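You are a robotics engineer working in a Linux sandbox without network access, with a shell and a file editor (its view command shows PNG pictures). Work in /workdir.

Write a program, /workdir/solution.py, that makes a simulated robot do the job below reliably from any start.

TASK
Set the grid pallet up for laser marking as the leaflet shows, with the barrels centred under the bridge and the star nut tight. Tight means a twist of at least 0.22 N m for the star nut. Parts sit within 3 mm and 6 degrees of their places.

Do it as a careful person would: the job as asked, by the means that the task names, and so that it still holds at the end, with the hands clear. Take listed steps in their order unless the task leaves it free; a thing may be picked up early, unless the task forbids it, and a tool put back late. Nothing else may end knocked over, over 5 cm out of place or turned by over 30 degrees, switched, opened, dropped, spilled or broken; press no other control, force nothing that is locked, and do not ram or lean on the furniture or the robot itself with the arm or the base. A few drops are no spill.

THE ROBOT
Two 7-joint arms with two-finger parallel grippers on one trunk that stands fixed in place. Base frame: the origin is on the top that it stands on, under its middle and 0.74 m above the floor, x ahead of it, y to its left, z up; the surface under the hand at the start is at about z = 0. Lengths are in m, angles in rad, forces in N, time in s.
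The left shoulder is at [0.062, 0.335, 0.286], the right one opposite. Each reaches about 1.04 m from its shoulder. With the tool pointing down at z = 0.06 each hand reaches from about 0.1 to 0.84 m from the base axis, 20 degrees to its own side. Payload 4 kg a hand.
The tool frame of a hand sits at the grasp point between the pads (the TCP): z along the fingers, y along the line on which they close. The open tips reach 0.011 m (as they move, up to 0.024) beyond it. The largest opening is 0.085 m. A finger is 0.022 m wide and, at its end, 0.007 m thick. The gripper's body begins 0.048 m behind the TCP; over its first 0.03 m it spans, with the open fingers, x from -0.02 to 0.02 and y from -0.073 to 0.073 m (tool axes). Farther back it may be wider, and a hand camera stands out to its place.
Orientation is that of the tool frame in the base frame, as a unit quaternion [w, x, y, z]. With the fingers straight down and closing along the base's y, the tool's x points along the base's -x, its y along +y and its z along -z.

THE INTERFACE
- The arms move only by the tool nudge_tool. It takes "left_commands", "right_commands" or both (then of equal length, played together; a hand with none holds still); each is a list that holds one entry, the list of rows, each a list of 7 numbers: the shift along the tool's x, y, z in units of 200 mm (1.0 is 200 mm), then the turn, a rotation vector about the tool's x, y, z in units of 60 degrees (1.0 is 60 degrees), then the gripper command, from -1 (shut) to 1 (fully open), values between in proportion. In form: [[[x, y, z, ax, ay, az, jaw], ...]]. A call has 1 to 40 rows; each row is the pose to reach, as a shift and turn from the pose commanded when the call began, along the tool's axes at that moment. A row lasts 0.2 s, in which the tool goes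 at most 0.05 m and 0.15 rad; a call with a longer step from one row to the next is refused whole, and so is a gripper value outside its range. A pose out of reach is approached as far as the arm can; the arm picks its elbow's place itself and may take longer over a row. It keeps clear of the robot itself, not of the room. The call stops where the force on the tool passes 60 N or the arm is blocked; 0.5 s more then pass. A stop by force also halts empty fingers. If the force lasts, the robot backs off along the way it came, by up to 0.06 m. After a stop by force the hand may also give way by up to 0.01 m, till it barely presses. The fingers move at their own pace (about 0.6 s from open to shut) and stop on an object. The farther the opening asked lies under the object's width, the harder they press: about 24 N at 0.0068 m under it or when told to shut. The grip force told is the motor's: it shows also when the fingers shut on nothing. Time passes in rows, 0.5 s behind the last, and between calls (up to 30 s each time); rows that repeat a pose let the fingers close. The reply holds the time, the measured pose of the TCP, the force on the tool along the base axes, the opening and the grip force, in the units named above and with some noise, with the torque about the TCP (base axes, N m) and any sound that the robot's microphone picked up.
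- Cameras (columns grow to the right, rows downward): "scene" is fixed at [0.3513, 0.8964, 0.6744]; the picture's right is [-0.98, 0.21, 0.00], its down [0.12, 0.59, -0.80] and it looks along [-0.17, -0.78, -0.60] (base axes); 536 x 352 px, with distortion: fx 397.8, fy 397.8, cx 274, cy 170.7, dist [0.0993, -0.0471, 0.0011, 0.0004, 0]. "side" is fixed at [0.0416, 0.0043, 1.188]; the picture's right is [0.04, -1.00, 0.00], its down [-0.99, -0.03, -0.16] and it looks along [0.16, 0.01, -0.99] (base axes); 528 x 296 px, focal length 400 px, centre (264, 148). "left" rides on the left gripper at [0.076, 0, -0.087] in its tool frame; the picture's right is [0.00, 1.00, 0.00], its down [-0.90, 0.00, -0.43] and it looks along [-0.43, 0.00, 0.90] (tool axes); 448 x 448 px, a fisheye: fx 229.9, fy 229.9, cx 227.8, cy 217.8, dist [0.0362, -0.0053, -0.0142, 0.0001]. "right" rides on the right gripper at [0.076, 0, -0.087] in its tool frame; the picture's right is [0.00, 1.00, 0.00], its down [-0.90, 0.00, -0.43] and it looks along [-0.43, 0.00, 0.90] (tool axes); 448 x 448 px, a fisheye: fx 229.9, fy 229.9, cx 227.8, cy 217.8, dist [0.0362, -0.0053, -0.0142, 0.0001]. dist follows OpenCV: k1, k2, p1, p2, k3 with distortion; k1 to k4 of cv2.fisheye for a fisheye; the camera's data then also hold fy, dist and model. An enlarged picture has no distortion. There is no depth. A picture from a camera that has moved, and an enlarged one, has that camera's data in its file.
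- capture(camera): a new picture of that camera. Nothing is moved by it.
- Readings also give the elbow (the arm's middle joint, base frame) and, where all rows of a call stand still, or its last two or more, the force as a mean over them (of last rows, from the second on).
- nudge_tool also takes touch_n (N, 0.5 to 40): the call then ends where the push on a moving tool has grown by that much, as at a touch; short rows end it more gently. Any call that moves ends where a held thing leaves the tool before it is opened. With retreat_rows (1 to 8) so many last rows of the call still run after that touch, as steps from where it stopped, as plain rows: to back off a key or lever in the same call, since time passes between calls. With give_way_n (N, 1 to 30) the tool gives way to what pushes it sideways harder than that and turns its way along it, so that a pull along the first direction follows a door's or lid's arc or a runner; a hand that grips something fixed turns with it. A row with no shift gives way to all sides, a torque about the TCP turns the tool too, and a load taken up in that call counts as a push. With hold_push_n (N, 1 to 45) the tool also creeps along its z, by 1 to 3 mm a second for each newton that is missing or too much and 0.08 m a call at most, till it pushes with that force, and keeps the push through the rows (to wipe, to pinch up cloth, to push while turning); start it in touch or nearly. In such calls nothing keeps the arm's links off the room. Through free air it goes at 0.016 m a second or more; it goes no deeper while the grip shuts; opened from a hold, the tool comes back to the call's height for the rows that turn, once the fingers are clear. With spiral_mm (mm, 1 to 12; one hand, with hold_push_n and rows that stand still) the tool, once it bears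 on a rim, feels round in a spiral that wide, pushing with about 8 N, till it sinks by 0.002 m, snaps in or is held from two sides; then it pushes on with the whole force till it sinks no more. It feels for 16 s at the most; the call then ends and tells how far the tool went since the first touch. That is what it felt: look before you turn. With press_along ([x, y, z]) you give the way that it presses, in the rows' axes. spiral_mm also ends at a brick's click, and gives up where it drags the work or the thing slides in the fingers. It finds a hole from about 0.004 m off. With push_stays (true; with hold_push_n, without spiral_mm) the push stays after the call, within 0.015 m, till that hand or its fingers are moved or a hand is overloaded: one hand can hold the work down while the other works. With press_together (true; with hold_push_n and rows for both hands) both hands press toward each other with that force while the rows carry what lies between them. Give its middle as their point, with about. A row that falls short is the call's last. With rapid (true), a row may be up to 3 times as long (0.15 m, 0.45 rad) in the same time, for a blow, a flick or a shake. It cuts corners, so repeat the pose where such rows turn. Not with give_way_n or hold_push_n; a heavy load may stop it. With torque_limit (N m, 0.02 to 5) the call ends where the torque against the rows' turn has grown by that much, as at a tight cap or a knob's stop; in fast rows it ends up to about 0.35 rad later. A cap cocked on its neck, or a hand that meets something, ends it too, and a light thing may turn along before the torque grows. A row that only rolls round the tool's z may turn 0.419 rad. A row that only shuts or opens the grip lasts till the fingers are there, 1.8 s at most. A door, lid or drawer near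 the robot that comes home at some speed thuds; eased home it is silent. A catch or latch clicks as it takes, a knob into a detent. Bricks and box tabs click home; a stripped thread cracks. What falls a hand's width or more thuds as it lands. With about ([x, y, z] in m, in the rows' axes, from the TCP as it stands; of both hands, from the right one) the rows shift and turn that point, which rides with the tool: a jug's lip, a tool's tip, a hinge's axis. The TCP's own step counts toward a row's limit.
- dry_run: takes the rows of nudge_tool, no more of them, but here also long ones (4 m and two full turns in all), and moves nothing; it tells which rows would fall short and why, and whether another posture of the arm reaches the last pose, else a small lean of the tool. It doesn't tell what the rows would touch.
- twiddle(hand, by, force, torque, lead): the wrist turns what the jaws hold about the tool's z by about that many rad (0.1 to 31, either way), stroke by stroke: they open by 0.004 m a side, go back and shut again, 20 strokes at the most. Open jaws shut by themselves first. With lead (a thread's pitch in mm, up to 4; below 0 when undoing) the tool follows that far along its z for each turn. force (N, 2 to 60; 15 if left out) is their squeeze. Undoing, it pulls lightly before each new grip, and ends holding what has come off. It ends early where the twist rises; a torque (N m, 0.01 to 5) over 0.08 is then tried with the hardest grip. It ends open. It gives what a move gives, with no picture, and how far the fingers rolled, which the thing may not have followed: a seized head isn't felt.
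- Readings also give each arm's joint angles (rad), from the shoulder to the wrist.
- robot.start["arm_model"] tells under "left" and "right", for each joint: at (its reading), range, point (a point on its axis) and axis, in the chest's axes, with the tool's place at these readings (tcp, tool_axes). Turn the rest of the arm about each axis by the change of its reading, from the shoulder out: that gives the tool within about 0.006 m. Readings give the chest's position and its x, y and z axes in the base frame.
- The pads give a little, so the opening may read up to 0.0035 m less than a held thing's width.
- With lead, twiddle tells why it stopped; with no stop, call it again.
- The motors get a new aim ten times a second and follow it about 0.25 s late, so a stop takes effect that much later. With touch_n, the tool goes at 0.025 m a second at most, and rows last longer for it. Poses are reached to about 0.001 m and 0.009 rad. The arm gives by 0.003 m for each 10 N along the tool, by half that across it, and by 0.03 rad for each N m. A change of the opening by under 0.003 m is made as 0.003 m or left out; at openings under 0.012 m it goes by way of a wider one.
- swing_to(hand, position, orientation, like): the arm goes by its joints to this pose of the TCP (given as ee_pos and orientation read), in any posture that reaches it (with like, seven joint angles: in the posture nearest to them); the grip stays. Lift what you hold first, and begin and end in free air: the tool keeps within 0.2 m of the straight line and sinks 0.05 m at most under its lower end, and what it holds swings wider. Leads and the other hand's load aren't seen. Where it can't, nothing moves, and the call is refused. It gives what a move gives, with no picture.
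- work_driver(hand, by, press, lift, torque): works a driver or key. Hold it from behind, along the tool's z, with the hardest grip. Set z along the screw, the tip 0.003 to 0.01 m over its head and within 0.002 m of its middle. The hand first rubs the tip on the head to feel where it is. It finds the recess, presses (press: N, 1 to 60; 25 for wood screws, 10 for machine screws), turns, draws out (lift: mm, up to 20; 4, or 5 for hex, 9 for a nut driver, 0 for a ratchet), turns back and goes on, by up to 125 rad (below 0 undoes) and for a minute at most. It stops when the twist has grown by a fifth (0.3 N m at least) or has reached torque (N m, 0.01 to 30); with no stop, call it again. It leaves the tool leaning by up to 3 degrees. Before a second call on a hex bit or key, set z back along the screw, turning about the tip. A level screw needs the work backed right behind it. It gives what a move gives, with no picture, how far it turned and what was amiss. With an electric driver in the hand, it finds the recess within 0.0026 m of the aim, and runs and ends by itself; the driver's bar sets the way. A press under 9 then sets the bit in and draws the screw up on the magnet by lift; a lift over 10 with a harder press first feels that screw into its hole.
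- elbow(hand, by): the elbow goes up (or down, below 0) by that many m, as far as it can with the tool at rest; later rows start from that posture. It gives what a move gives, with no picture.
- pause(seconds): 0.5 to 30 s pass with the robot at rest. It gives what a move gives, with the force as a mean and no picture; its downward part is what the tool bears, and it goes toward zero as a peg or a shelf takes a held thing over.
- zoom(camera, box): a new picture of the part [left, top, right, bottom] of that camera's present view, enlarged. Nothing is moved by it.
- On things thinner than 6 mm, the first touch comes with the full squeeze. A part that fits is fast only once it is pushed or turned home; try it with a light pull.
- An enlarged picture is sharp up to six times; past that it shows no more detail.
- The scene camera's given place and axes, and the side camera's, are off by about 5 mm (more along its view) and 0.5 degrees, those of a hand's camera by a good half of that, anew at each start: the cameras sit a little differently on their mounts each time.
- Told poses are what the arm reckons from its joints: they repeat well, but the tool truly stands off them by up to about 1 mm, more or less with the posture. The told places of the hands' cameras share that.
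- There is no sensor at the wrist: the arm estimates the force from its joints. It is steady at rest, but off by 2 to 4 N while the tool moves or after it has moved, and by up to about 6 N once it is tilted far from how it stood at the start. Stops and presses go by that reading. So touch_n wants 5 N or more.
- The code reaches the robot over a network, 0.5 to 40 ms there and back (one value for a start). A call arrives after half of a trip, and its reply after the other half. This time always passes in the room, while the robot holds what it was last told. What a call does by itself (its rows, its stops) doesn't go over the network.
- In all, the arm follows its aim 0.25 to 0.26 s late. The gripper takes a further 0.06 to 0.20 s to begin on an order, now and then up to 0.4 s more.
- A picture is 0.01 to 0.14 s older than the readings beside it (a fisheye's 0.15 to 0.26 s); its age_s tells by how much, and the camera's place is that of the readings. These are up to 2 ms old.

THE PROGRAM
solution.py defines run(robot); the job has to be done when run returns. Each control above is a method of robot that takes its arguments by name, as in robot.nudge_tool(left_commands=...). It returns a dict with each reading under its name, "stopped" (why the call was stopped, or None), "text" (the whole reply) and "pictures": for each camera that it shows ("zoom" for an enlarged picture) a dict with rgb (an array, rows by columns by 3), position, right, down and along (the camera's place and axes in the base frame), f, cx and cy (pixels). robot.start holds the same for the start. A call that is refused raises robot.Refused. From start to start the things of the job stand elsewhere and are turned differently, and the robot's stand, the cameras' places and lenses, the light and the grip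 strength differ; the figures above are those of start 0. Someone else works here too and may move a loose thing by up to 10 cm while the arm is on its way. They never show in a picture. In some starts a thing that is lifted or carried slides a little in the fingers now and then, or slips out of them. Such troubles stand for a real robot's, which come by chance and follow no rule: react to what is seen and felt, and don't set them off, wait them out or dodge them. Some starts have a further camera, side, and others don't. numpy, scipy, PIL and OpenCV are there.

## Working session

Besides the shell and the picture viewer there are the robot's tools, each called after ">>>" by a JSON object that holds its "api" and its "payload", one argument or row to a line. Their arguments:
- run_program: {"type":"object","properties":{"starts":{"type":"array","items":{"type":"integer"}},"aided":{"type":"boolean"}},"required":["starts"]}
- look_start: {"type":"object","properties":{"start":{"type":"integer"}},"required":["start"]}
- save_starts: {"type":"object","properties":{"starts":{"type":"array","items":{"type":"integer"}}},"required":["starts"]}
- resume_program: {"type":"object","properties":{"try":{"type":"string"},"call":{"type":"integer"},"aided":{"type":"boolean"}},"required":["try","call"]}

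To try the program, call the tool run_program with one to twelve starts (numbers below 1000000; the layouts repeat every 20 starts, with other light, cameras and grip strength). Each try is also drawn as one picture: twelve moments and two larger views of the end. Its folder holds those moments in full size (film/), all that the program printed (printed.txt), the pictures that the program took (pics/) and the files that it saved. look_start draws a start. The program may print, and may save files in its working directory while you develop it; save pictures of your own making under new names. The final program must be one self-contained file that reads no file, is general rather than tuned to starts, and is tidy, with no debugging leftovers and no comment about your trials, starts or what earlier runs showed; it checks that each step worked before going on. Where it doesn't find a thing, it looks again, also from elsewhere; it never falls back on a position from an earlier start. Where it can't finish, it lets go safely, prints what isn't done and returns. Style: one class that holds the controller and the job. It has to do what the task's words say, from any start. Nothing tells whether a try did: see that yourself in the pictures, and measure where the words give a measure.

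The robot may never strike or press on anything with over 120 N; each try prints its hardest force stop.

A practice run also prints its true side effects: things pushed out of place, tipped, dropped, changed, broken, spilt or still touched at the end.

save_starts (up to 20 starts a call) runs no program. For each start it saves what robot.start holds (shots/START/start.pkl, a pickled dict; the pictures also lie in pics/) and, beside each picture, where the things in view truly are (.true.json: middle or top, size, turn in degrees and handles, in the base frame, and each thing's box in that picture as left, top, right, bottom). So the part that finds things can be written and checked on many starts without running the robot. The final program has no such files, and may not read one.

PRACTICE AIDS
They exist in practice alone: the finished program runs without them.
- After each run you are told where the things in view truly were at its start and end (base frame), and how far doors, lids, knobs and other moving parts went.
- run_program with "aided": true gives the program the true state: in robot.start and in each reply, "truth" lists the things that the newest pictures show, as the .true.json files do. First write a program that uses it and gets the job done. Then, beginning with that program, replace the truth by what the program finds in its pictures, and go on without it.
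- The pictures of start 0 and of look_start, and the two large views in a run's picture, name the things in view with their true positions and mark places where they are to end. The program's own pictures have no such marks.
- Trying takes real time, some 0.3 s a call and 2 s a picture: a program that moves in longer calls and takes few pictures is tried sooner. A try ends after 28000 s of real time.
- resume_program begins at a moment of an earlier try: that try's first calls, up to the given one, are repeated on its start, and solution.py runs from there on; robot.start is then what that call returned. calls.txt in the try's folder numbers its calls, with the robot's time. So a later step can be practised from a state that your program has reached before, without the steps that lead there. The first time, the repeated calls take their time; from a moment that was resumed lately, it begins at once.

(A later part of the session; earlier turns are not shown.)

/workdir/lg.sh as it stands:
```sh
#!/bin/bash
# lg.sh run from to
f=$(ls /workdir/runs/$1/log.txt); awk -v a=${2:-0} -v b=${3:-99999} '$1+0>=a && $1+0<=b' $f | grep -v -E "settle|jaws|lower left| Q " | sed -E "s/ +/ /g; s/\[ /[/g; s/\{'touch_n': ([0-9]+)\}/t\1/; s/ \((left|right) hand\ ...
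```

```bash
cd /workdir && cat src/a_head.py src/b_parts.py; cat dbg.py; cat x_slip.py
```

```text
"""Set the grid pallet up for laser marking, in the order of the leaflet.

Four pins go into the ringed holes, the vee block onto the red pins and the nest onto the blue
ones, the tag into the nest, the barrels into the vees, the bridge onto the stud, and the star nut
is screwed down on it.

The hand cameras are calibrated on the pallet's hole grid. Each part is found by its shape, measured
again in the fingers just above its place, set down by touch and looked at afterwards.
Lengths are in m and angles in rad; a pose is a 4 x 4 matrix.
"""
import itertools
from types import SimpleNamespace

import cv2
import numpy as np
from scipy import ndimage
from scipy.optimize import least_squares
from scipy.spatial import ConvexHull
from scipy.spatial.transform import Rotation

MM = 0.001
HANDS = ("left", "right")
SIDE = {"left": 1, "right": -1}
OTHER = {"left": "right", "right": "left"}


# ------------------------------------------------------------------------------------ geometry

def shift(x=0.0, y=0.0, z=0.0):
    pose = np.eye(4)
    pose[:3, 3] = x, y, z
    return pose


def turn(axis, angle):
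    i, j = {"x": (1, 2), "y": (2, 0), "z": (0, 1)}[axis]
    pose = np.eye(4)
    pose[i, i] = pose[j, j] = np.cos(angle)
    pose[j, i], pose[i, j] = np.sin(angle), -np.sin(angle)
    return pose


def twist(step):
    """Pose of a shift and a rotation vector; several steps give several poses."""
    step = np.asarray(step, float)
    pose = np.broadcast_to(np.eye(4), step.shape[:-1] + (4, 4)).copy()
    pose[..., :3, :3] = Rotation.from_rotvec(step[..., 3:]).as_matrix()
    pose[..., :3, 3] = step[..., :3]
    return pose


def step_between(start, end):
    """Shift and rotation vector from one pose to another, in the axes of the first."""
    pose = np.linalg.inv(start) @ end
    return np.r_[pose[:3, 3], Rotation.from_matrix(pose[:3, :3]).as_rotvec()]


def apply(pose, points):
    return np.asarray(points, float) @ pose[:3, :3].T + pose[:3, 3]


def heading(pose):
    return np.arctan2(pose[1, 0], pose[0, 0])


def apart(a, b):
    """Distance of two poses as seen from above."""
    return np.hypot(*(a[:2, 3] - b[:2, 3]))


def hand_pose(point, yaw, lean=0.0):
    """Fingers down at a point, the camera on the side `yaw`; `lean` lowers the camera's side."""
    return shift(*point) @ turn("z", yaw) @ turn("y", lean) @ turn("x", np.pi)


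def tip_reach(width):
    """How far the finger tips stand beyond the TCP at this opening."""
    return 0.024 - 0.057 + np.sqrt(0.057 ** 2 - (width / 2 - 0.0058) ** 2)


def packed(boxes):
    """Boxes, each a pose, half sizes and a rounding added to these, as three arrays."""
    return tuple(np.array(column) for column in zip(*boxes))


def box_distance(points, boxes):
    """Distance of each point to each of the packed boxes; below 0 inside."""
    poses, halves, roundings = boxes
    beyond = np.abs((points - poses[:, None, :3, 3]) @ poses[:, :3, :3]) - halves[:, None]
    outside = np.sqrt((np.maximum(beyond, 0) ** 2).sum(axis=2))
    return (outside + np.minimum(beyond.max(axis=2), 0)).T - roundings


def rod(start, end, radius):
    """A capsule as a box for box_distance."""
    start, end = np.array(start, float), np.array(end, float)
    pose = shift(*(start + end) / 2)
    pose[:3, :3] = Rotation.align_vectors([end - start], [[0, 0, 1]])[0].as_matrix()
    return pose, (0, 0, np.linalg.norm(end - start) / 2), radius


def finger_boxes(tool, width):
    """The fingers and the gripper's body as boxes that block its camera's view."""
    tip, half = tip_reach(width), width / 2
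    boxes = [(tool @ shift(z=-0.075), (0.02, 0.073, 0.027), 0.0)]
    for side in (1, -1):
        boxes += [(tool @ shift(0, side * (half + 0.007), tip - 0.04), (0.011, 0.0065, 0.04), 0.0),
                  (tool @ shift(0, side * (half + 0.025), tip - 0.06), (0.018, 0.02, 0.02), 0.0)]
    return boxes


def hand_balls(width):
    """Balls (x, y, z, radius) in the tool frame that fill the gripper, its camera and the wrist."""
    tip, half = tip_reach(width), width / 2
    finger = [(x, half + 0.003, tip - 0.003, 0.003) for x in (-0.008, 0, 0.008)]
    finger += [(x, half + 0.0065, tip - z, 0.0065)
               for x in (-0.005, 0.005) for z in (0.013, 0.023, 0.033)]
    finger += [(x, half + 0.016, tip - 0.052, 0.012) for x in (-0.005, 0.005)]
    finger += [(0, 0.034 + half / 2, -0.047, 0.018), (0, 0.052, -0.067, 0.021),
               (0.06, 0.03, -0.153, 0.025)]
    middle = [(0, 0, -0.072, 0.024), (-0.045, 0, -0.1, 0.022), (0.08, 0, -0.1, 0.021)]
    middle += [(0, 0, -z, 0.042) for z in (0.12, 0.16, 0.2, 0.25)]
    return np.vstack([finger, np.array(finger) * (1, -1, 1, 1), middle])


# --------------------------------------------------------------------------------------- parts

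def brick(x0, x1, y, z0, z1):
    """Corners of a box, given in mm, that reaches y to either side."""
    return np.array(list(itertools.product((x0, x1), (-y, y), (z0, z1)))) * MM


def circle(radius, z, x=0.0, y=0.0):
    """Points of a level circle, given in mm."""
    angle = np.linspace(0, 2 * np.pi, 24, endpoint=False)
    return np.c_[x + radius * np.cos(angle), y + radius * np.sin(angle), np.full(24, z)] * MM


def lathed(*rings, x=0.0, y=0.0):
    """An upright round body from its rings (radius, z), given in mm."""
    return np.vstack([circle(radius, z, x, y) for radius, z in rings])


def bore(radius, x):
    """The two rims of a hole through a block that is 20 mm high."""
    return [circle(radius, 20, x), circle(radius, 0, x)[::-1]]


def both_ends(*solids):
    return [solid * (sign, 1, 1) for solid in solids for sign in (1, -1)]


def shape(name, solids, rims, colour, rests=(), period=np.pi, roll=2 * np.pi, **more):
    """A thing as convex solids and as rims: circles that run anticlockwise when they are in view.

    colour is the map of colour_maps that shows it; period and roll are the turns about z and x
    after which it looks the same. rests are its other ways to lie, each with the quarter turns that
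    bring it upright. jaws are the ways in which the pads hold it, the usual one first, and stand
    is the height at which its holder bears it.
    """
    corners = np.vstack(solids)
    low, high = corners.min(axis=0), corners.max(axis=0)
    middle = (low + high) / 2
    poses = [pose @ shift(*-middle) for pose in [np.eye(4)] + [pose for pose, _ in rests]]
    same = [turn("z", yaw) @ turn("x", angle) for yaw in np.arange(0, 6.28, period)
            for angle in np.arange(0, 6.28, roll)]
    return SimpleNamespace(
        name=name, solids=solids, rims=rims, colour=colour, corners=corners, middle=middle,
        half=(high - low) / 2, period=period, same=shift(*middle) @ np.array(same) @ shift(*-middle),
        rests=[shift(z=-apply(pose, corners)[:, 2].min()) @ pose for pose in poses],
        turns=[0] + [turns for _, turns in rests], coloured=colour in ("red", "blue", "yellow", "knob"),
        **{"rounding": 0.0, "axle": None, "stand": 0.0, **more})


def jaw(axes, width, offsets, heights):
    """The lines on which the pads can close, their opening and the spots for their middle, in mm."""
    spots = [(sign * offset * MM, 0, height * MM) for height in heights for offset in offsets
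             for sign in ((1, -1) if offset else (1,))]
    return SimpleNamespace(axes=np.vstack([axes, np.negative(axes)]), width=width * MM, spots=spots)


def spokes(count, first=0.0):
    angle = first + np.arange(count) * np.pi / count
    return np.c_[np.cos(angle), np.sin(angle), np.zeros(count)]


def boxes_of(kind, pose):
    """A thing as boxes for box_distance."""
    solids = [kind.corners] if kind.rounding else kind.solids
    return [(pose @ shift(*(solid.min(axis=0) + solid.max(axis=0)) / 2),
             np.ptp(solid, axis=0) / 2 - kind.rounding, kind.rounding) for solid in solids]


def levelled(kind, pose, up):
    """A pose turned about the part's middle, by the least angle, so that a direction points up."""
    axis = np.cross(pose[:3, :3] @ up / np.linalg.norm(up), Z)
    sine, middle = np.linalg.norm(axis) + 1e-12, apply(pose, kind.middle)
    return shift(*middle) @ twist([0, 0, 0, *axis * np.arcsin(sine) / sine]) @ shift(*-middle) @ pose


def variants(kind, poses):
    """All poses in which a part looks as it does in one of these."""
    return np.vstack([pose @ kind.same for pose in poses])


def bottom_of(kind, pose):
    return apply(pose, kind.corners)[:, 2].min()


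def on_end(kind, pose):
    """Whether a round part stands on one of its ends."""
    return kind.axle is not None and abs(pose[2, :3] @ kind.axle) > 0.9


def loose_part(kind, pose):
    """A part that lies at this pose: how far it is from upright, and whether it lies flat."""
    poses = pose @ kind.same
    match = poses[:, 2, :3] @ np.array(kind.rests)[:, 2, :3].T
    index, rest = np.unravel_index(match.argmax(), match.shape)
    pose, level = poses[index], levelled(kind, poses[index], kind.rests[rest][2, :3])
    change = (level - pose)[:3, :3] @ (np.diag(kind.half) if kind.axle is None else kind.axle * kind.half)
    flat = np.abs(change).max() < 0.002
    if flat:
        sink = min(np.subtract((0, TOP, kind.stand), bottom_of(kind, level)), key=abs)
        pose = shift(z=sink if abs(sink) < 0.003 else 0) @ level
    return SimpleNamespace(kind=kind, pose=pose, rest=kind.rests[rest], turns=kind.turns[rest],
                           flat=flat, placed=False, sure=False)


GRID = np.array(list(itertools.product(np.arange(-60, 61, 40), np.arange(-100, 101, 40))))
TOP = 0.02                      # height of the pallet's face
STUD_TOP = 0.085
SOCKET = 0.012                  # depth of its holes
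HOLES = np.c_[GRID * MM, np.full(len(GRID), TOP)]
X, Y, Z = np.eye(3)
LYING, ON_SIDE, OVER = turn("y", np.pi / 2), turn("x", np.pi / 2), turn("x", np.pi)
TUMBLED = [(LYING, 1), (ON_SIDE, 2), (OVER, 2)]

PALLET = shape("pallet", [brick(-92, 92, 130, 0, 20), brick(-12, 12, 152, 0, 9)],
               [circle(6.2, 20, *at) for at in GRID], "metal")
LEAFLET = shape("leaflet", [brick(0, 40, 210, 0, 1)], [], "sheet")
RACK = shape("pin rack", [brick(-85, 85, 15, 0, 13)], [], "grey")
TRAY = shape("tray", [brick(-108, 108, 30, 0, 5)], [], "sheet")
PIN = shape("locating pin", [lathed((4.65, 0), (6, 1.4), (6, 28.6), (4.65, 30))],
            [circle(4.65, 30), circle(6, 28.6), circle(4.65, 0)[::-1], circle(6, 1.4)[::-1]],
            "steel", [(LYING, 1)], np.pi / 8, np.pi, rounding=0.004, axle=Z,
            jaws=[jaw(spokes(8), 12, [0], [24, 18, 12, 6]), jaw(Z, 30, [0], [15])])
VEE = shape("vee block",
            [brick(-74, 74, 20, 0, 20)] + both_ends(
                np.vstack([brick(19, 30, 20, 19, 20), brick(19, 22, 20, 27, 28)]),
                np.vstack([brick(30, 41, 20, 19, 20), brick(38, 41, 20, 27, 28)])),
            bore(6.5, -60) + bore(5, 0) + bore(6.5, 60), "red", TUMBLED,
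            jaws=[jaw(Y, 40, [0, 15, 30, 55], [11]), jaw(Z, 20, [0, 60], [10])])
NEST = shape("plate nest",
             [brick(-50, 50, 19, 0, 20)] + both_ends(
                 brick(49.5, 59.5, 29.5, 0, 22), brick(56, 59.5, 29.5, 0, 26.4),
                 brick(50, 56, 1.5, 0, 26.4) + (0, 0.028, 0),
                 brick(50, 56, 1.5, 0, 26.4) - (0, 0.028, 0)),
             bore(6.5, -40) + bore(6.5, 40), "blue", TUMBLED,
             jaws=[jaw(Y, 38, [0, 20, 32], [11]), jaw(Z, 20, [0, 25], [10])])
TAG = shape("blank tag", [brick(-55, 55, 25, 0, 3)], [], "yellow", roll=np.pi, stand=0.014,
            jaws=[jaw(Y, 50, [0, 20, 35], [1])])
BARREL = shape("sensor barrel", [apply(LYING, lathed((8, -35), (9, -34), (9, 34), (8, 35)))],
               [apply(LYING, circle(8, 35)), apply(LYING, circle(8, -35)[::-1])],
               "steel", [(LYING, 1)], roll=np.pi / 8, rounding=0.007, axle=X, stand=0.009,
               jaws=[jaw(spokes(8)[:, ::-1], 18, [0, 10, 18, 26], [0]), jaw(X, 70, [0], [0])])
BRIDGE = shape("clamp bridge", [brick(-47, 47, 10, 9, 19)] + both_ends(brick(40, 47, 10, 0, 10)),
               [circle(4.8, 19), brick(-47, 47, 10, 19, 19)[[0, 4, 6, 2]]], "dark", TUMBLED,
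               jaws=[jaw(Y, 20, [0, 15, 30], [13]), jaw(Z, 10, [0, 24], [14])])
NUT = shape("star nut",
            [lathed((9, 0), (9, 11)), lathed((12.5, 10), (12.5, 24), (11.3, 25))] + [
                lathed((4.6, 10), (6, 11.4), (6, 22.6), (4.6, 24),
                       x=13 * np.cos(at), y=13 * np.sin(at))
                for at in np.arange(6) * np.pi / 3],
            [], "knob", [(turn("z", np.pi / 2) @ ON_SIDE, 1), (OVER, 2)], np.pi / 3, rounding=0.01,
            jaws=[jaw(spokes(3, np.pi / 6), 34.5, [0], [15]), jaw(spokes(3), 38, [0], [15]),
                  jaw(Z, 25, [0], [12.5])])
KIT = [(VEE, 1), (NEST, 1), (TAG, 1), (NUT, 1), (BARREL, 2), (BRIDGE, 1), (PIN, 4)]

# ===== dev only
import pickle as _pk, time as _tm, sys as _sys
np.set_printoptions(precision=1,suppress=True,linewidth=200)
_J=[None]; _FITS=[]; _TRUTH={}; _SEEK=[]; _Q=[0]
_F=open('log.txt','w')
def _log(*a): print('%6.1f'%_J[0].readings['clock'],*a,file=_F,flush=True)
def _yaw(P): return np.degrees(heading(P))
def _desc(k,P): return '%s yaw %.1f tilt %.1f'%(apply(P,k.middle)*1e3,_yaw(P),np.degrees(np.arccos(np.clip(P[2,2],-1,1))))
def _true(k,P,tr):
    tr=[t for t in tr or [] if t['name']==k.name]
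    if not tr: return ''
    t=min(tr,key=lambda t:np.linalg.norm(apply(P,k.middle)-t['centre']))
    return '| true %s yaw %s tilt %s'%(np.array(t['centre'])*1e3,t['yaw'],t['tilt'])
def _pk1(p): return dict(data=p.data,pose=p.pose,gain=_J[0].gain[p.hand],blinds=p.blinds,hand=p.hand)
_fit0=fit
def fit(pictures,kind,guess,frame,span,trust):
    P,sh=_fit0(pictures,kind,guess,frame,span,trust)
    if _Q[0]: return P,sh
    st=step_between(frame,P@np.linalg.inv(guess)@frame)*1e3
    _log('   fit#%d'%len(_FITS),kind.name[-6:],'x%d'%len(pictures) if len(pictures)>1 else '','share %.2f'%sh,'step',st,'' if kind is PALLET else _desc(kind,P)+_true(kind,P,_TRUTH.get('t')))
    _FITS.append(dict(_pk1(pictures[0]),all=[_pk1(p) for p in pictures],kind=kind.name,guess=guess,frame=frame,span=span,trust=trust,P=P,share=sh,truth=_TRUTH.get('t'),clock=_J[0].readings['clock']))
    return P,sh
_loc0=locate
def locate(pictures,kind,centre,solid):
    _Q[0]=1; P,sh=_loc0(pictures,kind,centre,solid); _Q[0]=0
    _log('   locate#%d'%len(_FITS),kind.name[-6:],'at',centre*1e3,'share %.2f'%sh,_desc(kind,P)+_true(kind,P,_TRUTH.get('t')))
    _FITS.append(dict(_pk1(pictures[0]),all=[_pk1(p) for p in pictures],kind=kind.name,centre=centre,solid=solid,P=P,share=sh,truth=_TRUTH.get('t'),clock=_J[0].readings['clock']))
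    return P,sh
class _R:
    def __init__(s,r): s.r=r; s.start=r.start; s.Refused=r.Refused
    def __getattr__(s,n):
        def f(**kw):
            try: r=getattr(s.r,n)(**kw)
            except s.r.Refused as x: _log('REFUSED',n,str(x)[:200]); raise
            if n=='swing_to' and r['stopped']: _log('SWINGSTOP',r['stopped'][:200])
            if r.get('truth') and n in('zoom','capture'): _TRUTH['t']=r['truth']['things'] if isinstance(r['truth'],dict) else r['truth']
            o={k:v for k,v in kw.items() if 'commands' not in k and k not in('position','orientation','like')}
            if n=='twiddle' or 'spiral_mm' in kw: h=kw.get('hand') or ('left' if 'left_commands' in kw else 'right'); _log('  ',n,np.array(r[h+'_ee_pos'])*1e3,'F',r[h+'_wrist_force'],'w %.1f'%(r[h+'_width']*1e3),(r['stopped'] or '')[:75],[(k[-14:],v) for k,v in r.items() if 'since' in k or 'rolled' in k or 'sound' in k])
            elif n=='nudge_tool' and (r['stopped'] or 'touch_n' in kw or 'sound' in r['text'].lower()):
                h='left' if 'left_commands' in kw else 'right'
                _log('   nudge',o,'->',(r['stopped'] or '').replace('stopped in ','').replace('the force on the tool changed by as much as was asked','TOUCH').split(';')[0],np.array(r[h+'_ee_pos'])*1e3,'F',r[h+'_wrist_force'],'w %.1f'%(r[h+'_width']*1e3),[l for l in r['text'].split('\n') if 'sound' in l.lower()] or '')
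            return r
        return f
def _wrap(name,after,before=None):
    f0=getattr(PalletJob,name)
    def f(s,*a,**k):
        if before: before(s,a)
        t=_tm.process_time(); r=f0(s,*a,**k); after(s,a,k,r,_tm.process_time()-t); return r
    setattr(PalletJob,name,f)
def _parts(s): return ' '.join('%s%s%s'%(x.kind.name.split()[-1][:2],np.int32(middle_of(x)*1e3),'' if not x.turns and x.flat else 'T%d%s'%(x.turns,'' if x.flat else 't')) for x in s.things if not x.placed)
_wrap('next_move',lambda s,a,k,r,t:_log('  NOPLAN',a[0].kind.name) if r is None else _log('  plan',a[0].kind.name,'FINAL' if r.step else 'DETOUR %s'%(r.goal[:2,3]*1e3),'cost %.1f'%r.cost,r.hand,'lean %.2f>%.2f'%(lean_of(r.pick),lean_of(r.goal@r.grip)),'w %d open %d'%(r.width*1e3,r.opening*1e3),'grip',r.grip[:3,3]*1e3,'q7 %.1f'%s.posture(r.hand,r.pick)[5],'%.1f'%s.posture(r.hand,r.goal@r.grip)[5],'cpu %.1f'%t))
_wrap('find_bench',lambda s,a,k,r,t:_log('parts',_parts(s)))
def _sk(s,a): _SEEK.append(dict(kind=a[0].name,pics=[_pk1(p) for p in a[1]],centre=a[2],reach=a[3],truth=_TRUTH.get('t'),boxes=s.on_bench(),out=s.keep_out+s.tall,pallet=s.pallet,clock=s.readings['clock'])); _log('SEEK#%d'%(len(_SEEK)-1),a[0].name,'truth',[(np.int32(np.array(t['centre'])*1e3).tolist(),t['yaw'],t['tilt']) for t in _TRUTH.get('t') or [] if t['name']==a[0].name])
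_wrap('seek',lambda s,a,k,r,t:_log('   sought',_parts(s)[:60]),_sk)
_wrap('travel',lambda s,a,k,r,t:(r and np.linalg.norm(s.elbow(a[0],a[1])-s.readings[a[0]+'_elbow'])<0.2) or _log('  TRAVEL',a[0],r,step_between(s.tool(a[0]),a[1])*1e3,'elbow z %.2f off %.2f'%(s.readings[a[0]+'_elbow'][2],np.linalg.norm(s.elbow(a[0],a[1])-s.readings[a[0]+'_elbow']))))
_wrap('travel',lambda s,a,k,r,t:_log('   Q',a[0],s.readings[a[0]+'_joint angles'][:3],'model %.2f %.2f'%tuple(s.posture(a[0],s.tool(a[0]))[:2]*(-SIDE[a[0]],1))))
_wrap('swing',lambda s,a,k,r,t:_log('UNWIND',a[0],r,s.readings[a[0]+'_joint angles'][:3]),lambda s,a:_log('   before',s.readings[a[0]+'_joint angles'][:3]))
_wrap('settle',lambda s,a,k,r,t:_log('   settle',step_between(s.tool(a[0]),a[1])*1e3))
_wrap('lower',lambda s,a,k,r,t:_log('   lower left %.1f'%(r*1e3)))
_wrap('set_jaws',lambda s,a,k,r,t:_log('   jaws %.1f -> %.1f'%(a[1]*1e3,s.readings[a[0]+'_width']*1e3),'N',s.readings[a[0]+'_finger_force']))
_wrap('work_on',lambda s,a,k,r,t:a[0].thing and _log('PUT',a[0].kind.name,'tries',a[0].tries))
_wrap('recover',lambda s,a,k,r,t:0,lambda s,a:_log('SLIP',s.held.kind.name,'tool',s.tool(a[0])[:3,3]*1e3))
_wrap('lose',lambda s,a,k,r,t:0,lambda s,a:_log('LOST',a[0].kind.name,'at',middle_of(a[0])*1e3))
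_wrap('lay_aside',lambda s,a,k,r,t:0,lambda s,a:_log('ASIDE',s.held.kind.name))
_wrap('review',lambda s,a,k,r,t:0,lambda s,a:_log('REVIEW'))
_wrap('tighten',lambda s,a,k,r,t:0,lambda s,a:_log('   seat z %.1f'%((s.held.pose[2,3]+(s.tool(a[0])-s.tool(a[0])@np.linalg.inv(s.held.grip))[2,3])*1e3)))
def _dump(): _pk.dump(_FITS,open('fits.pkl','wb')); _pk.dump(_SEEK,open('seek.pkl','wb'))
def run(robot):
    j=PalletJob(_R(robot)); _J[0]=j
    try: j.run()
    except Exception:
        import traceback; traceback.print_exc(file=_sys.stdout)
    _dump()

def run(robot):
    j=PalletJob(_R(robot)); _J[0]=j
    rng=np.random.default_rng(int(abs(robot.start['left_ee_pos'][0])*1e4)+int(robot.start['pictures']['left']['rgb'].sum()))
    PROB={'locating pin':.2,'vee block':.4,'plate nest':.4,'blank tag':.5,'sensor barrel':.45,'clamp bridge':.5,'star nut':.5}
    done=set(); tr0=PalletJob.travel; f0=PalletJob.follow; st={'armed':False}
    sd0=PalletJob.set_down
    def set_down(s,hand,goal,step=None):
        st['armed']=step is not None and id(step) not in done and rng.random()<PROB[s.held.kind.name]
        if step is not None: done.add(id(step))
        return sd0(s,hand,goal,step)
    def travel(s,hand,goal):
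        st['in']=st['armed'] and s.held is not None and s.held.hand==hand; return tr0(s,hand,goal)
    def follow(s,hand,poses,**o):
        if not(st['armed'] and s.held and s.held.hand==hand and sys._getframe(1).f_code.co_name=='travel'): return f0(s,hand,poses,**o)
        st['armed']=False; n=len(poses); k=int(min(rng.integers(max(n//3,2),n+2),n-1))
        if k>30: f0(s,hand,poses[:k-20]); poses=poses[k-20:]; k=20
        tool=s.tool(hand); P=(list(poses)+[poses[-1]]*2)[:k+2]
        rows=[[*(step_between(tool,p)/np.repeat([.2,np.pi/3],3)).tolist(),-1 if i<k-1 else 1] for i,p in enumerate(P)]
        s.call('nudge_tool',**{hand+'_commands':[rows]}); s.set_jaws(hand,0.0)
        _log('INJECT',s.held.kind.name,'row',k,'of',n); return False
    PalletJob.set_down=set_down; PalletJob.follow=follow
    try: j.run()
    except Exception:
        import traceback; traceback.print_exc(file=_sys.stdout)
    _dump()
sys=_sys
```

```bash
cd /workdir && ./lg.sh 034_start141 870 1115 220 | grep -v "pallet share" | grep -v "TRAVEL.*True" | head -120
```

```text
 876.4 INJECT star nut row 19 of 20
 876.4 TRAVEL right False [1.2 -0.1 1.7 -3.5 -3.8 1.8] elbow z 0.55 off 0.25
 876.4 SLIP star nut tool [390.2 -40. 138.5]
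 877.3 LOST star nut at [390.8 -39.9 84.5]
 892.5 SEEK#3 star nut truth [([437, -206, 13], 106.0, 180)]
 907.0 locate#153 ar nut at [438.2 -204. 12.5] share 0.85 [437.1 -206.2 12.2] yaw 106.2 tilt 179.3| true [437. -206. 13.] yaw 106.0 tilt 180
 907.0 fit#154 ar nut share 0.86 step [0.2 0. -0.4 1.8 1.6 1.2] [437.3 -206.3 11.8] yaw -13.8 tilt 179.6| true [437. -206. 13.] yaw 106.0 tilt 180
 907.0 fit#155 ar nut share 0.85 step [-0.2 -0.5 -0.3 2.3 0.2 1. ] [436.9 -206.7 11.9] yaw -13.8 tilt 179.5| true [437. -206. 13.] yaw 106.0 tilt 180
 907.0 fit#156 ar nut share 0.86 step [-0.2 0.3 -0.3 -1.6 -1.5 0.8] [436.9 -206. 12. ] yaw -13.8 tilt 179.4| true [437. -206. 13.] yaw 106.0 tilt 180
 907.0 fit#157 ar nut x3 share 0.86 step [-1.1 -2.3 -0.3 -1.2 -8.7 -17.9] [437.1 -206.3 12.2] yaw -13.9 tilt 179.5| true [437. -206. 13.] yaw 106.0 tilt 180
 907.0 fit#158 ar nut share 0.41 step [-0. -0.1 -0.2 0.2 -1.2 -1.6] [436.1 -203.9 9.1] yaw -13.6 tilt 0.6| true [437. -206. 13.] yaw 106.0 tilt 180
 907.0 fit#159 ar nut share 0.41 step [3.2 -2. -0.5 1. 1.5 -1.1] [439.3 -205.7 8.9] yaw -13.5 tilt 0.5| true [437. -206. 13.] yaw 106.0 tilt 180
 907.0 fit#160 ar nut share 0.23 step [0.9 -2.3 -0.3 -0.1 0.2 0.4] [437. -206.1 9.1] yaw -13.4 tilt 0.6| true [437. -206. 13.] yaw 106.0 tilt 180
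 907.0 fit#161 ar nut x3 share 0.35 step [-2.1 0.2 -3.2 4.1 -9.1 -60.6] [436.1 -203.8 9.3] yaw -13.5 tilt 0.6| true [437. -206. 13.] yaw 106.0 tilt 180
 907.0 fit#162 ar nut share 0.16 step [0. 0.2 -0. 0.4 0.6 1.4] [437.5 -206.9 16.7] yaw 101.1 tilt 89.9| true [437. -206. 13.] yaw 106.0 tilt 180
 907.0 fit#163 ar nut share 0.23 step [-0. -0. 0. 1.7 0.1 -0.2] [437.4 -207.1 16.7] yaw 101.0 tilt 89.9| true [437. -206. 13.] yaw 106.0 tilt 180
 907.0 fit#164 ar nut share 0.08 step [0.5 -0.4 -0. 0. 0.6 -0.7] [437.9 -207.4 16.7] yaw 101.0 tilt 89.9| true [437. -206. 13.] yaw 106.0 tilt 180
 907.0 fit#165 ar nut x3 share 0.16 step [1.2 -7. -0.6 9.7 0.5 -32.1] [437.4 -207. 16.7] yaw 101.0 tilt 89.9| true [437. -206. 13.] yaw 106.0 tilt 180
 907.0 sought nu[437 -206 12]T2
 907.0 REVIEW
 939.2 fit#166 nk tag share 0.97 step [-0.3 -0.1 0. -1.1 0.4 -1.5] [310.9 20.7 43.7] yaw -89.9 tilt 0.1| true [311. 21. 44.] yaw -90.0 tilt 0
 939.2 fit#167 nk tag share 0.96 step [0.1 -0.2 -0.1 1.6 -5.2 0.9] [311.4 20.6 43.6] yaw -89.8 tilt 0.4| true [311. 21. 44.] yaw -90.0 tilt 0
 939.2 fit#168 nk tag share 0.95 step [0.1 -0. -0.1 -0.4 1.8 0.5] [311.3 20.7 43.6] yaw -89.8 tilt 0.1| true [311. 21. 44.] yaw -90.0 tilt 0
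 939.2 fit#169 nk tag x3 share 0.96 step [0.1 -0.2 -0.4 0. -1.1 1.6] [311.2 20.7 43.7] yaw -89.9 tilt 0.1| true [311. 21. 44.] yaw -90.0 tilt 0
 939.2 fit#170 barrel share 0.77 step [-0.2 0. -0. -0. 0.5 -0.5] [390. -70.8 52.7] yaw 0.1 tilt 0.5| true [389. -71. 52.] yaw -90.0 tilt 90
 939.2 fit#171 barrel share 0.57 step [0.5 -0.1 -0. -0.1 1. 1.2] [390.7 -70.9 52.8] yaw 0.2 tilt 0.5| true [389. -71. 52.] yaw -90.0 tilt 90
 939.2 fit#172 barrel share 0.73 step [0. 0. 0. 0. -0.4 0. ] [390.3 -70.8 52.8] yaw 0.2 tilt 0.6| true [389. -71. 52.] yaw -90.0 tilt 90
 939.2 fit#173 barrel x3 share 0.66 step [0.2 -0.2 -0.5 0. -0.8 3.9] [390.2 -70.8 52.8] yaw 0.2 tilt 0.6| true [389. -71. 52.] yaw -90.0 tilt 90
 939.2 fit#174 barrel share 0.81 step [-0.3 0. -0.1 -0.2 0.1 -0.3] [390.7 -10.8 52.8] yaw -179.9 tilt 0.5| true [390. -11. 53.] yaw 90.0 tilt 90
 939.2 fit#175 barrel share 0.76 step [0.3 -0.2 0. 0. 0.7 -0.1] [391.2 -11. 52.9] yaw -179.9 tilt 0.4| true [390. -11. 53.] yaw 90.0 tilt 90
 939.2 fit#176 barrel share 0.85 step [-0.1 0.1 -0. 0. -0.4 1.1] [390.9 -10.7 52.9] yaw -179.8 tilt 0.5| true [390. -11. 53.] yaw 90.0 tilt 90
 939.2 fit#177 barrel x3 share 0.79 step [0.3 -0.2 -0.7 -0. -3. 5.3] [390.9 -10.8 52.9] yaw -179.9 tilt 0.5| true [390. -11. 53.] yaw 90.0 tilt 90
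 939.2 fit#178 bridge share 0.90 step [-0.1 -0.2 0.1 1.1 0.4 0.1] [391.2 -41. 61.8] yaw -89.8 tilt 0.4| true [391. -41. 62.] yaw -90.0 tilt 0
 939.2 fit#179 bridge share 0.66 step [0.5 -0.1 -0.1 1.9 1.3 -1. ] [391.7 -40.8 61.6] yaw -89.9 tilt 0.5| true [391. -41. 62.] yaw -90.0 tilt 0
 939.2 fit#180 bridge share 0.81 step [0.2 0.3 -0.2 0. 2.3 1.9] [391.5 -40.5 61.5] yaw -89.7 tilt 0.5| true [391. -41. 62.] yaw -90.0 tilt 0
 939.2 fit#181 bridge x3 share 0.79 step [0.2 -0.2 -1.2 3.8 6. 2.1] [391.2 -40.8 61.7] yaw -89.8 tilt 0.4| true [391. -41. 62.] yaw -90.0 tilt 0
 939.2 plan star nut DETOUR [188.5 -140.8] cost 4.1 left lean -0.79>0.78 w 38 open 57 grip [-10.1 5.8 -2.6] q7 -2.1 0.6 cpu 2.0
 958.7 fit#182 ar nut share 0.83 step [-0.1 -0.1 0.1 0. 0.2 1.2] [437. -206.4 12.6] yaw -13.8 tilt 180.0| true [437. -206. 13.] yaw 106.0 tilt 180
 958.7 plan star nut DETOUR [188.5 -140.8] cost 3.7 left lean -0.79>0.78 w 38 open 57 grip [-10.1 5.8 -2.6] q7 -2.1 0.6 cpu 1.8
 962.2 nudge t8 -> [425.6 -209.5 27.7] F [-0.4, 1.8, -1.2] w 57.6 
 967.7 fit#183 ar nut share 0.67 step [0. -0.2 0.1 0.2 0.2 1. ] [437.1 -206.5 12.7] yaw -13.8 tilt 180.0| true [437. -206. 13.] yaw 106.0 tilt 179
 992.2 before [-0.04, -0.044, 1.033]
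 995.5 UNWIND left True [-0.599, -0.012, 0.51]
1018.2 before [-0.372, -0.021, 0.723]
1020.6 UNWIND left True [-0.374, -0.021, 0.723]
1020.6 before [-0.374, -0.021, 0.723]
1026.6 UNWIND left True [1.684, 0.668, -0.03]
1029.5 TRAVEL left False [15.7 -1.9 15.8 -2.7 1.6 -1.5] elbow z 0.53 off 0.02
1029.5 ASIDE star nut
1035.5 fit#184 ar nut share 0.74 step [-0.3 -0. 0.5 0.1 -14.1 -2.4] [199.7 -136.2 37.8] yaw 157.6 tilt 178.9| true [199. -137. 38.] yaw -82.0 tilt 180
1036.7 nudge t6 -> row 9: TOUCH [212.1 -135.2 26.6] F [4.2, 1.6, 3.4] w 38.1 
1043.6 fit#185 ar nut share 0.84 step [0.6 -0.8 -0.1 -0. 0.3 2. ] [200.6 -136.8 12.4] yaw 157.6 tilt 180.0| true [200. -137. 13.] yaw -82.0 tilt 180
1043.6 plan star nut DETOUR [188.5 -140.8] cost 3.7 left lean -0.79>0.78 w 38 open 57 grip [-10.1 5.8 -2.6] q7 2.5 0.6 cpu 0.9
1047.0 fit#186 ar nut share 0.85 step [-0.1 -0.1 -0.1 -0.1 0.3 0.9] [200.5 -136.9 12.3] yaw 157.7 tilt 180.0| true [200. -137. 13.] yaw -82.0 tilt 180
1047.0 plan star nut DETOUR [188.5 -140.8] cost 3.7 left lean -0.79>0.78 w 38 open 57 grip [-10.1 5.8 -2.6] q7 2.5 0.6 cpu 1.0
1050.6 nudge t8 -> [211.4 -135.4 27.6] F [2.0, 1.1, 2.7] w 58.4 
1056.1 fit#187 ar nut share 0.70 step [-0.1 -0.3 0. 0. -0.3 -1.6] [200.5 -136.6 12.3] yaw 157.6 tilt 179.9| true [200. -137. 13.] yaw -82.0 tilt 180
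1074.4 before [0.183, -0.079, 1.234]
1078.4 UNWIND left True [-0.724, -0.012, 0.38]
1101.1 before [-0.391, -0.016, 0.714]
1103.5 UNWIND left True [-0.391, -0.016, 0.714]
1103.5 before [-0.391, -0.016, 0.714]
1109.7 UNWIND left True [1.682, 0.667, -0.042]
1112.4 TRAVEL left False [20.5 -1.1 19.1 5.3 4.1 -1.8] elbow z 0.53 off 0.02
1112.4 ASIDE star nut
```

```bash
cd /workdir && ./lg.sh 034_start148 460 960 200 | grep -v "pallet share" | grep -v "TRAVEL.*True" | grep -v "fit#" | head -70; ls runs/034_start148
```

```text
 469.3 INJECT vee block row 30 of 31
 469.3 TRAVEL left False [0.4 -0.2 -0.2 0.8 1. -3.2] elbow z 0.65 off 0.05
 469.3 SLIP vee block tool [391.3 60.9 134. ]
 484.3 LOST vee block at [390.5 60. 34. ]
 497.8 SEEK#2 vee block truth [([324, 38, 34], -118.0, 180)]
 512.5 locate#94 block at [325.3 38.9 34. ] share 0.60 [323.4 37.9 33.3] yaw 62.0 tilt 173.4| true [324. 38. 34.] yaw -118.0 tilt 180
 512.5 sought bl[323 37 34]T2 ne[457 420 13] ta[291 -153 15] nu[109
 512.5 REVIEW
 512.5 plan vee block DETOUR [149.9 -90.1] cost 3.0 left lean -0.60>0.97 w 40 open 60 grip [-9.1 0. -7.5] q7 -2.6 -0.2 cpu 0.4
 531.5 plan vee block DETOUR [149.9 -90.1] cost 2.9 left lean -0.60>0.97 w 40 open 60 grip [-9.1 -0. -7.5] q7 -2.6 -0.2 cpu 0.2
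 533.6 nudge t8 -> [320.5 28.8 55.6] F [0.4, 0.6, 1.3] w 59.9 
 546.6 nudge t6 -> row 8: TOUCH [155.6 -84.1 84.6] F [0.3, 3.2, -1.1] w 40.0 
 553.2 plan vee block DETOUR [140. -100.] cost 6.0 left lean 0.70>-0.87 w 40 open 60 grip [-19.1 0. 28.4] q7 0.5 2.7 cpu 2.0
 563.6 plan vee block DETOUR [130.1 -90.1] cost 0.8 left lean -0.00>0.00 w 40 open 60 grip [-31.2 0. 11. ] q7 1.0 -0.6 cpu 21.2
 588.6 plan vee block DETOUR [130.1 -90.1] cost 0.7 left lean -0.00>-0.00 w 40 open 60 grip [-31.2 0. 10.9] q7 1.0 -0.6 cpu 20.2
 610.0 nudge t8 -> [143.4 -96.4 105.4] F [0.7, 0.1, 0.4] w 59.6 
 618.5 LOST vee block at [141.3 -98.4 73.6]
 632.5 SEEK#3 vee block truth [([141, -99, 74], -135.0, 90)]
 646.8 locate#113 block at [141.3 -98.4 73.6] share 0.22 [138. -100.3 124. ] yaw -160.3 tilt 84.2| true [141. -99. 74.] yaw -135.0 tilt 90
 646.8 sought ne[457 420 13] ta[291 -153 15] nu[109 -215 12] ba[29
 695.5 SEEK#4 vee block truth [([141, -99, 74], -135.0, 90)]
 713.9 before [-0.099, -0.033, 0.995]
 717.1 UNWIND left True [-0.702, -0.005, 0.401]
 717.1 nudge {} -> row 33: the force on the tool passed its limit at 65 N (the readings are from after the stop) [145.1 -134. 155.2] F [1.1, 0.3, 2.2] w 85.8 
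 732.7 before [-0.576, -0.019, 0.527]
 734.6 UNWIND left True [-0.572, -0.016, 0.525]
 734.6 before [-0.572, -0.016, 0.525]
 740.9 UNWIND left True [1.356, 0.4, -0.035]
 740.9 nudge {} -> row 7: the force on the tool passed its limit at 60 N (the readings are from after the stop) [144.1 -133.8 155.3] F [-0.5, 0.6, 4.1] w 85.8 
 743.0 TRAVEL left False [4.2 2.7 30.2 -53.5 -8.4 3.7] elbow z 0.64 off 0.01
 755.0 locate#114 block at [123. -156. 20.] share 0.07 [135. -108.6 142.1] yaw 154.0 tilt 84.2| true [141. -99. 74.] yaw -4.0 tilt 90
 782.9 locate#127 block at [99. -130. 20.] share 0.06 [121.1 -108.1 133.4] yaw 24.7 tilt 93.3| true [141. -99. 74.] yaw -135.0 tilt 90
 782.9 sought ne[457 420 13] ta[291 -153 15] nu[109 -215 12] ba[29
 836.7 SEEK#5 vee block truth [([141, -99, 74], -135.0, 90)]
 860.7 locate#140 block at [125. -110. 20.] share 0.18 [138.4 -100.4 123.9] yaw -121.8 tilt 90.4| true [141. -99. 74.] yaw -135.0 tilt 90
 888.0 locate#153 block at [151. -144. 20.] share 0.23 [157. -180.5 95.3] yaw 0.9 tilt 100.7| true [196. -193. 14.] yaw -45.0 tilt 180
 913.7 locate#158 block at [171. -176. 14.] share 0.45 [199.9 -190.4 25.6] yaw -44.0 tilt 36.9| true [196. -193. 14.] yaw -45.0 tilt 180
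 939.2 locate#167 block at [199.9 -190.4 25.6] share 0.42 [195.6 -189.4 18.9] yaw 136.0 tilt 19.8| true [196. -193. 14.] yaw -45.0 tilt 180
 939.2 sought bl[195 -189 18]T0t ne[457 420 13] ta[291 -153 15] nu[
 939.2 plan vee block DETOUR [140. -100.] cost 2.2 left lean -0.00>-0.01 w 40 open 60 grip [-0.1 0. 27.2] q7 2.6 0.2 cpu 0.1
 954.0 LOST vee block at [195.6 -189.4 18.9]
calls.txt
film
film.png
fits.pkl
log.txt
pics
printed.txt
seek.pkl
solution.py
```

```bash
cd /workdir && ./lg.sh 034_start150 400 900 200 | grep -v "pallet share" | grep -v "TRAVEL.*True" | grep -v "fit#" | head -70
```

```text
 410.0 INJECT plate nest row 11 of 12
 410.0 TRAVEL right False [-0.7 -0.5 0.3 1.8 -2. 2.5] elbow z 0.60 off 0.09
 410.0 SLIP plate nest tool [309.8 118.7 94.1]
 436.2 LOST plate nest at [309.1 119.8 33.2]
 450.4 SEEK#1 plate nest truth [([335, 146, 43], -89.0, 28)]
 464.7 locate#59 e nest at [333.8 146.7 33.2] share 0.69 [334.7 146.3 43.7] yaw -89.3 tilt 25.5| true [335. 146. 43.] yaw -89.0 tilt 28
 464.7 sought ne[334 146 43]T0t ta[291 -162 15] nu[161 -280 12] ba[
 464.7 REVIEW
 464.7 plan plate nest DETOUR [440. 363.] cost 4.6 left lean -0.00>-0.05 w 38 open 57 grip [1.1 0. 33.4] q7 -2.2 0.1 cpu 1.1
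 487.3 plan plate nest DETOUR [440. 363.] cost 4.5 left lean -0.00>-0.05 w 38 open 57 grip [1.1 0. 33.4] q7 -2.2 0.1 cpu 0.9
 490.0 nudge t8 -> [334.7 145.2 64.2] F [-0.2, -1.8, 2.1] w 58.5 
 498.7 LOST plate nest at [334.8 145.8 43.7]
 512.0 SEEK#2 plate nest truth [([336, 146, 43], -88.0, 27)]
 526.1 locate#69 e nest at [334.8 145.8 33.2] share 0.69 [336. 145.8 43.6] yaw 92.4 tilt 25.5| true [336. 146. 43.] yaw -88.0 tilt 27
 526.1 sought ne[336 145 43]T0t ta[291 -162 15] nu[161 -280 12] ba[
 526.1 plan plate nest DETOUR [440. 363.] cost 4.5 left lean -0.00>-0.05 w 38 open 57 grip [-1.2 -0. 33.4] q7 -2.2 1.8 cpu 0.9
 548.9 plan plate nest DETOUR [440. 363.] cost 4.5 left lean -0.00>-0.05 w 38 open 57 grip [-1.2 -0. 33.4] q7 -2.2 1.8 cpu 0.9
 551.6 nudge t8 -> [336.7 145.2 63.5] F [1.9, -0.4, 1.9] w 58.5 
 557.8 nudge {} -> row 3: the held thing left the tool [330.4 145.4 82. ] F [1.5, 1.3, 5.9] w 0.0 
 559.3 SLIP plate nest tool [330.4 145.4 82. ]
 560.6 LOST plate nest at [440. 363. 13.2]
 573.7 SEEK#3 plate nest truth [([335, 146, 43], -88.0, 28)]
 589.2 locate#80 e nest at [440. 363. 13.2] share 0.00 [406.2 373.7 132.5] yaw -178.3 tilt 111.1| true [335. 146. 43.] yaw -88.0 tilt 28
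 611.3 locate#81 e nest at [334.4 147.4 33.2] share 0.71 [335.5 145.9 43.6] yaw -88.3 tilt 25.3| true [335. 146. 43.] yaw -88.0 tilt 28
 611.3 sought ne[335 145 43]T0t ta[291 -162 15] nu[161 -280 12] ba[
 611.3 REVIEW
 611.3 plan plate nest DETOUR [440. 363.] cost 4.4 left lean -0.00>0.05 w 38 open 57 grip [1.1 0. 33.4] q7 1.0 0.1 cpu 0.9
 632.9 plan plate nest DETOUR [440. 363.] cost 4.3 left lean -0.00>0.05 w 38 open 57 grip [1.1 0. 33.4] q7 1.0 0.1 cpu 0.9
 635.6 nudge t8 -> [335. 145.6 63.9] F [0.8, -1.5, 4.5] w 58.5 
 643.6 LOST plate nest at [335.3 145.7 43.6]
 658.2 SEEK#4 plate nest truth [([336, 145, 43], -87.0, 27)]
 672.4 locate#91 e nest at [335.3 145.7 33.2] share 0.67 [336.4 145.2 43.9] yaw -87.2 tilt 25.1| true [336. 145. 43.] yaw -87.0 tilt 27
 672.4 sought ne[336 145 43]T0t ta[291 -162 15] nu[161 -280 12] ba[
 672.4 plan plate nest DETOUR [440. 363.] cost 4.2 left lean -0.00>0.05 w 38 open 57 grip [1.1 0. 33.4] q7 1.0 0.1 cpu 0.7
 695.1 plan plate nest DETOUR [440. 363.] cost 4.1 left lean -0.00>0.05 w 38 open 57 grip [1.1 0. 33.4] q7 1.0 0.1 cpu 0.6
 700.4 nudge t8 -> [335.5 145.8 64. ] F [0.9, -0.8, 2.0] w 58.5 
 708.0 LOST plate nest at [336.1 145.3 43.9]
 722.6 SEEK#5 plate nest truth [([336, 145, 43], -87.0, 27)]
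 746.6 locate#101 e nest at [304.1 195.3 33.2] share 0.23 [337.9 179.2 95. ] yaw -56.5 tilt 93.3| true [336. 145. 43.] yaw -87.0 tilt 27
 791.2 locate#110 e nest at [334.1 145.3 33.2] share 0.65 [337.1 145. 44.4] yaw 92.6 tilt 27.3| true [336. 145. 43.] yaw -87.0 tilt 27
 791.2 sought ne[337 144 44]T0t ta[291 -162 15] nu[161 -280 12] ba[
 791.2 plan plate nest DETOUR [440. 363.] cost 4.3 left lean -0.00>0.04 w 38 open 57 grip [-0.9 -0. 33.4] q7 1.0 0.1 cpu 0.6
 813.9 plan plate nest DETOUR [440. 363.] cost 4.2 left lean -0.00>0.04 w 38 open 57 grip [-0.9 -0. 33.4] q7 0.9 0.1 cpu 0.5
 816.9 nudge t8 -> [336.9 144.7 65.1] F [0.2, -0.1, 5.0] w 58.5 
 825.7 LOST plate nest at [336.6 145. 44.4]
 840.3 SEEK#6 plate nest truth [([336, 144, 43], -87.0, 27)]
 854.5 locate#120 e nest at [334.6 145. 33.2] share 0.61 [336.3 144.8 43.3] yaw 92.7 tilt 23.1| true [336. 144. 43.] yaw -87.0 tilt 27
 854.5 sought ne[336 144 43]T0t ta[291 -162 15] nu[161 -280 12] ba[
 854.5 plan plate nest DETOUR [440. 363.] cost 4.1 left lean -0.00>0.04 w 38 open 57 grip [-0.9 -0. 33.4] q7 0.9 0.1 cpu 0.7
 879.2 plan plate nest DETOUR [440. 363.] cost 4.0 left lean -0.00>0.04 w 38 open 57 grip [-0.9 -0. 33.4] q7 0.9 0.1 cpu 0.6
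 882.4 nudge t8 -> [335.3 144.4 63.1] F [1.1, -1.5, 3.3] w 58.1 
 890.1 SLIP plate nest tool [327.9 145.4 86. ]
 890.1 nudge {} -> row 3: the held thing left the tool [335.1 144.7 126.3] F [2.9, -1.1, 2.4] w 0.0 
 891.0 LOST plate nest at [440. 363. 13.2]
```

```bash
cd /workdir && ./lg.sh 034_start148 546 650 230 | grep -v "pallet share" | grep -v "TRAVEL.*True" | head -50; grep -n "jaws\|lower" runs/034_start148/log.txt | sed -n 1,400p | awk '$2>500 && $2<640' ; echo; grep "jaws\|lower" runs/034_start150/log.txt | awk '$1>480 && $1<720'
```

```text
 546.6 nudge t6 -> row 8: TOUCH [155.6 -84.1 84.6] F [0.3, 3.2, -1.1] w 40.0 
 553.2 fit#110 block share 0.80 step [-0.7 -0.4 0.1 0.4 0.8 -119.9] [139.3 -100.4 74.1] yaw 149.0 tilt 90.0| true [141. -99. 74.] yaw -135.0 tilt 90
 553.2 plan vee block DETOUR [140. -100.] cost 6.0 left lean 0.70>-0.87 w 40 open 60 grip [-19.1 0. 28.4] q7 0.5 2.7 cpu 2.0
 563.6 fit#111 block share 0.69 step [3. 2.9 -0. -1.8 -0.7 132.1] [142.3 -97.4 74.1] yaw -91.0 tilt 89.9| true [141. -99. 74.] yaw -135.0 tilt 90
 563.6 plan vee block DETOUR [130.1 -90.1] cost 0.8 left lean -0.00>0.00 w 40 open 60 grip [-31.2 0. 11. ] q7 1.0 -0.6 cpu 21.2
 588.6 fit#112 block share 0.63 step [-1. -1. -0.5 3.5 -3.8 -12.7] [141.3 -98.4 73.6] yaw 28.5 tilt 90.2| true [141. -99. 74.] yaw -135.0 tilt 90
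 588.6 plan vee block DETOUR [130.1 -90.1] cost 0.7 left lean -0.00>-0.00 w 40 open 60 grip [-31.2 0. 10.9] q7 1.0 -0.6 cpu 20.2
 610.0 nudge t8 -> [143.4 -96.4 105.4] F [0.7, 0.1, 0.4] w 59.6 
 618.5 LOST vee block at [141.3 -98.4 73.6]
 632.5 SEEK#3 vee block truth [([141, -99, 74], -135.0, 90)]
 646.8 locate#113 block at [141.3 -98.4 73.6] share 0.22 [138. -100.3 124. ] yaw -160.3 tilt 84.2| true [141. -99. 74.] yaw -135.0 tilt 90
 646.8 sought ne[457 420 13] ta[291 -153 15] nu[109 -215 12] ba[29
273: 535.9    lower left 0.2
274: 537.0    jaws 0.0 -> 40.0 N 24.8
280: 548.6    lower left 9.2
281: 549.8    jaws 52.0 -> 52.2 N 0.1
292: 614.5    lower left 0.5
293: 616.3    jaws 0.0 -> 52.2 N 19.8
294: 617.6    jaws 60.0 -> 60.3 N 0.2

 493.4    lower left 0.2
 495.2    jaws 0.0 -> 32.6 N 26.7
 497.6    jaws 58.0 -> 57.7 N 0.0
 554.9    lower left -0.3
 556.8    jaws 0.0 -> 34.0 N 28.5
 639.0    lower left 0.1
 640.3    jaws 0.0 -> 31.8 N 28.5
 642.7    jaws 58.0 -> 58.5 N 0.1
 703.8    lower left -0.2
 705.1    jaws 0.0 -> 32.6 N 31.5
 706.9    jaws 58.0 -> 58.1 N 0.1
```

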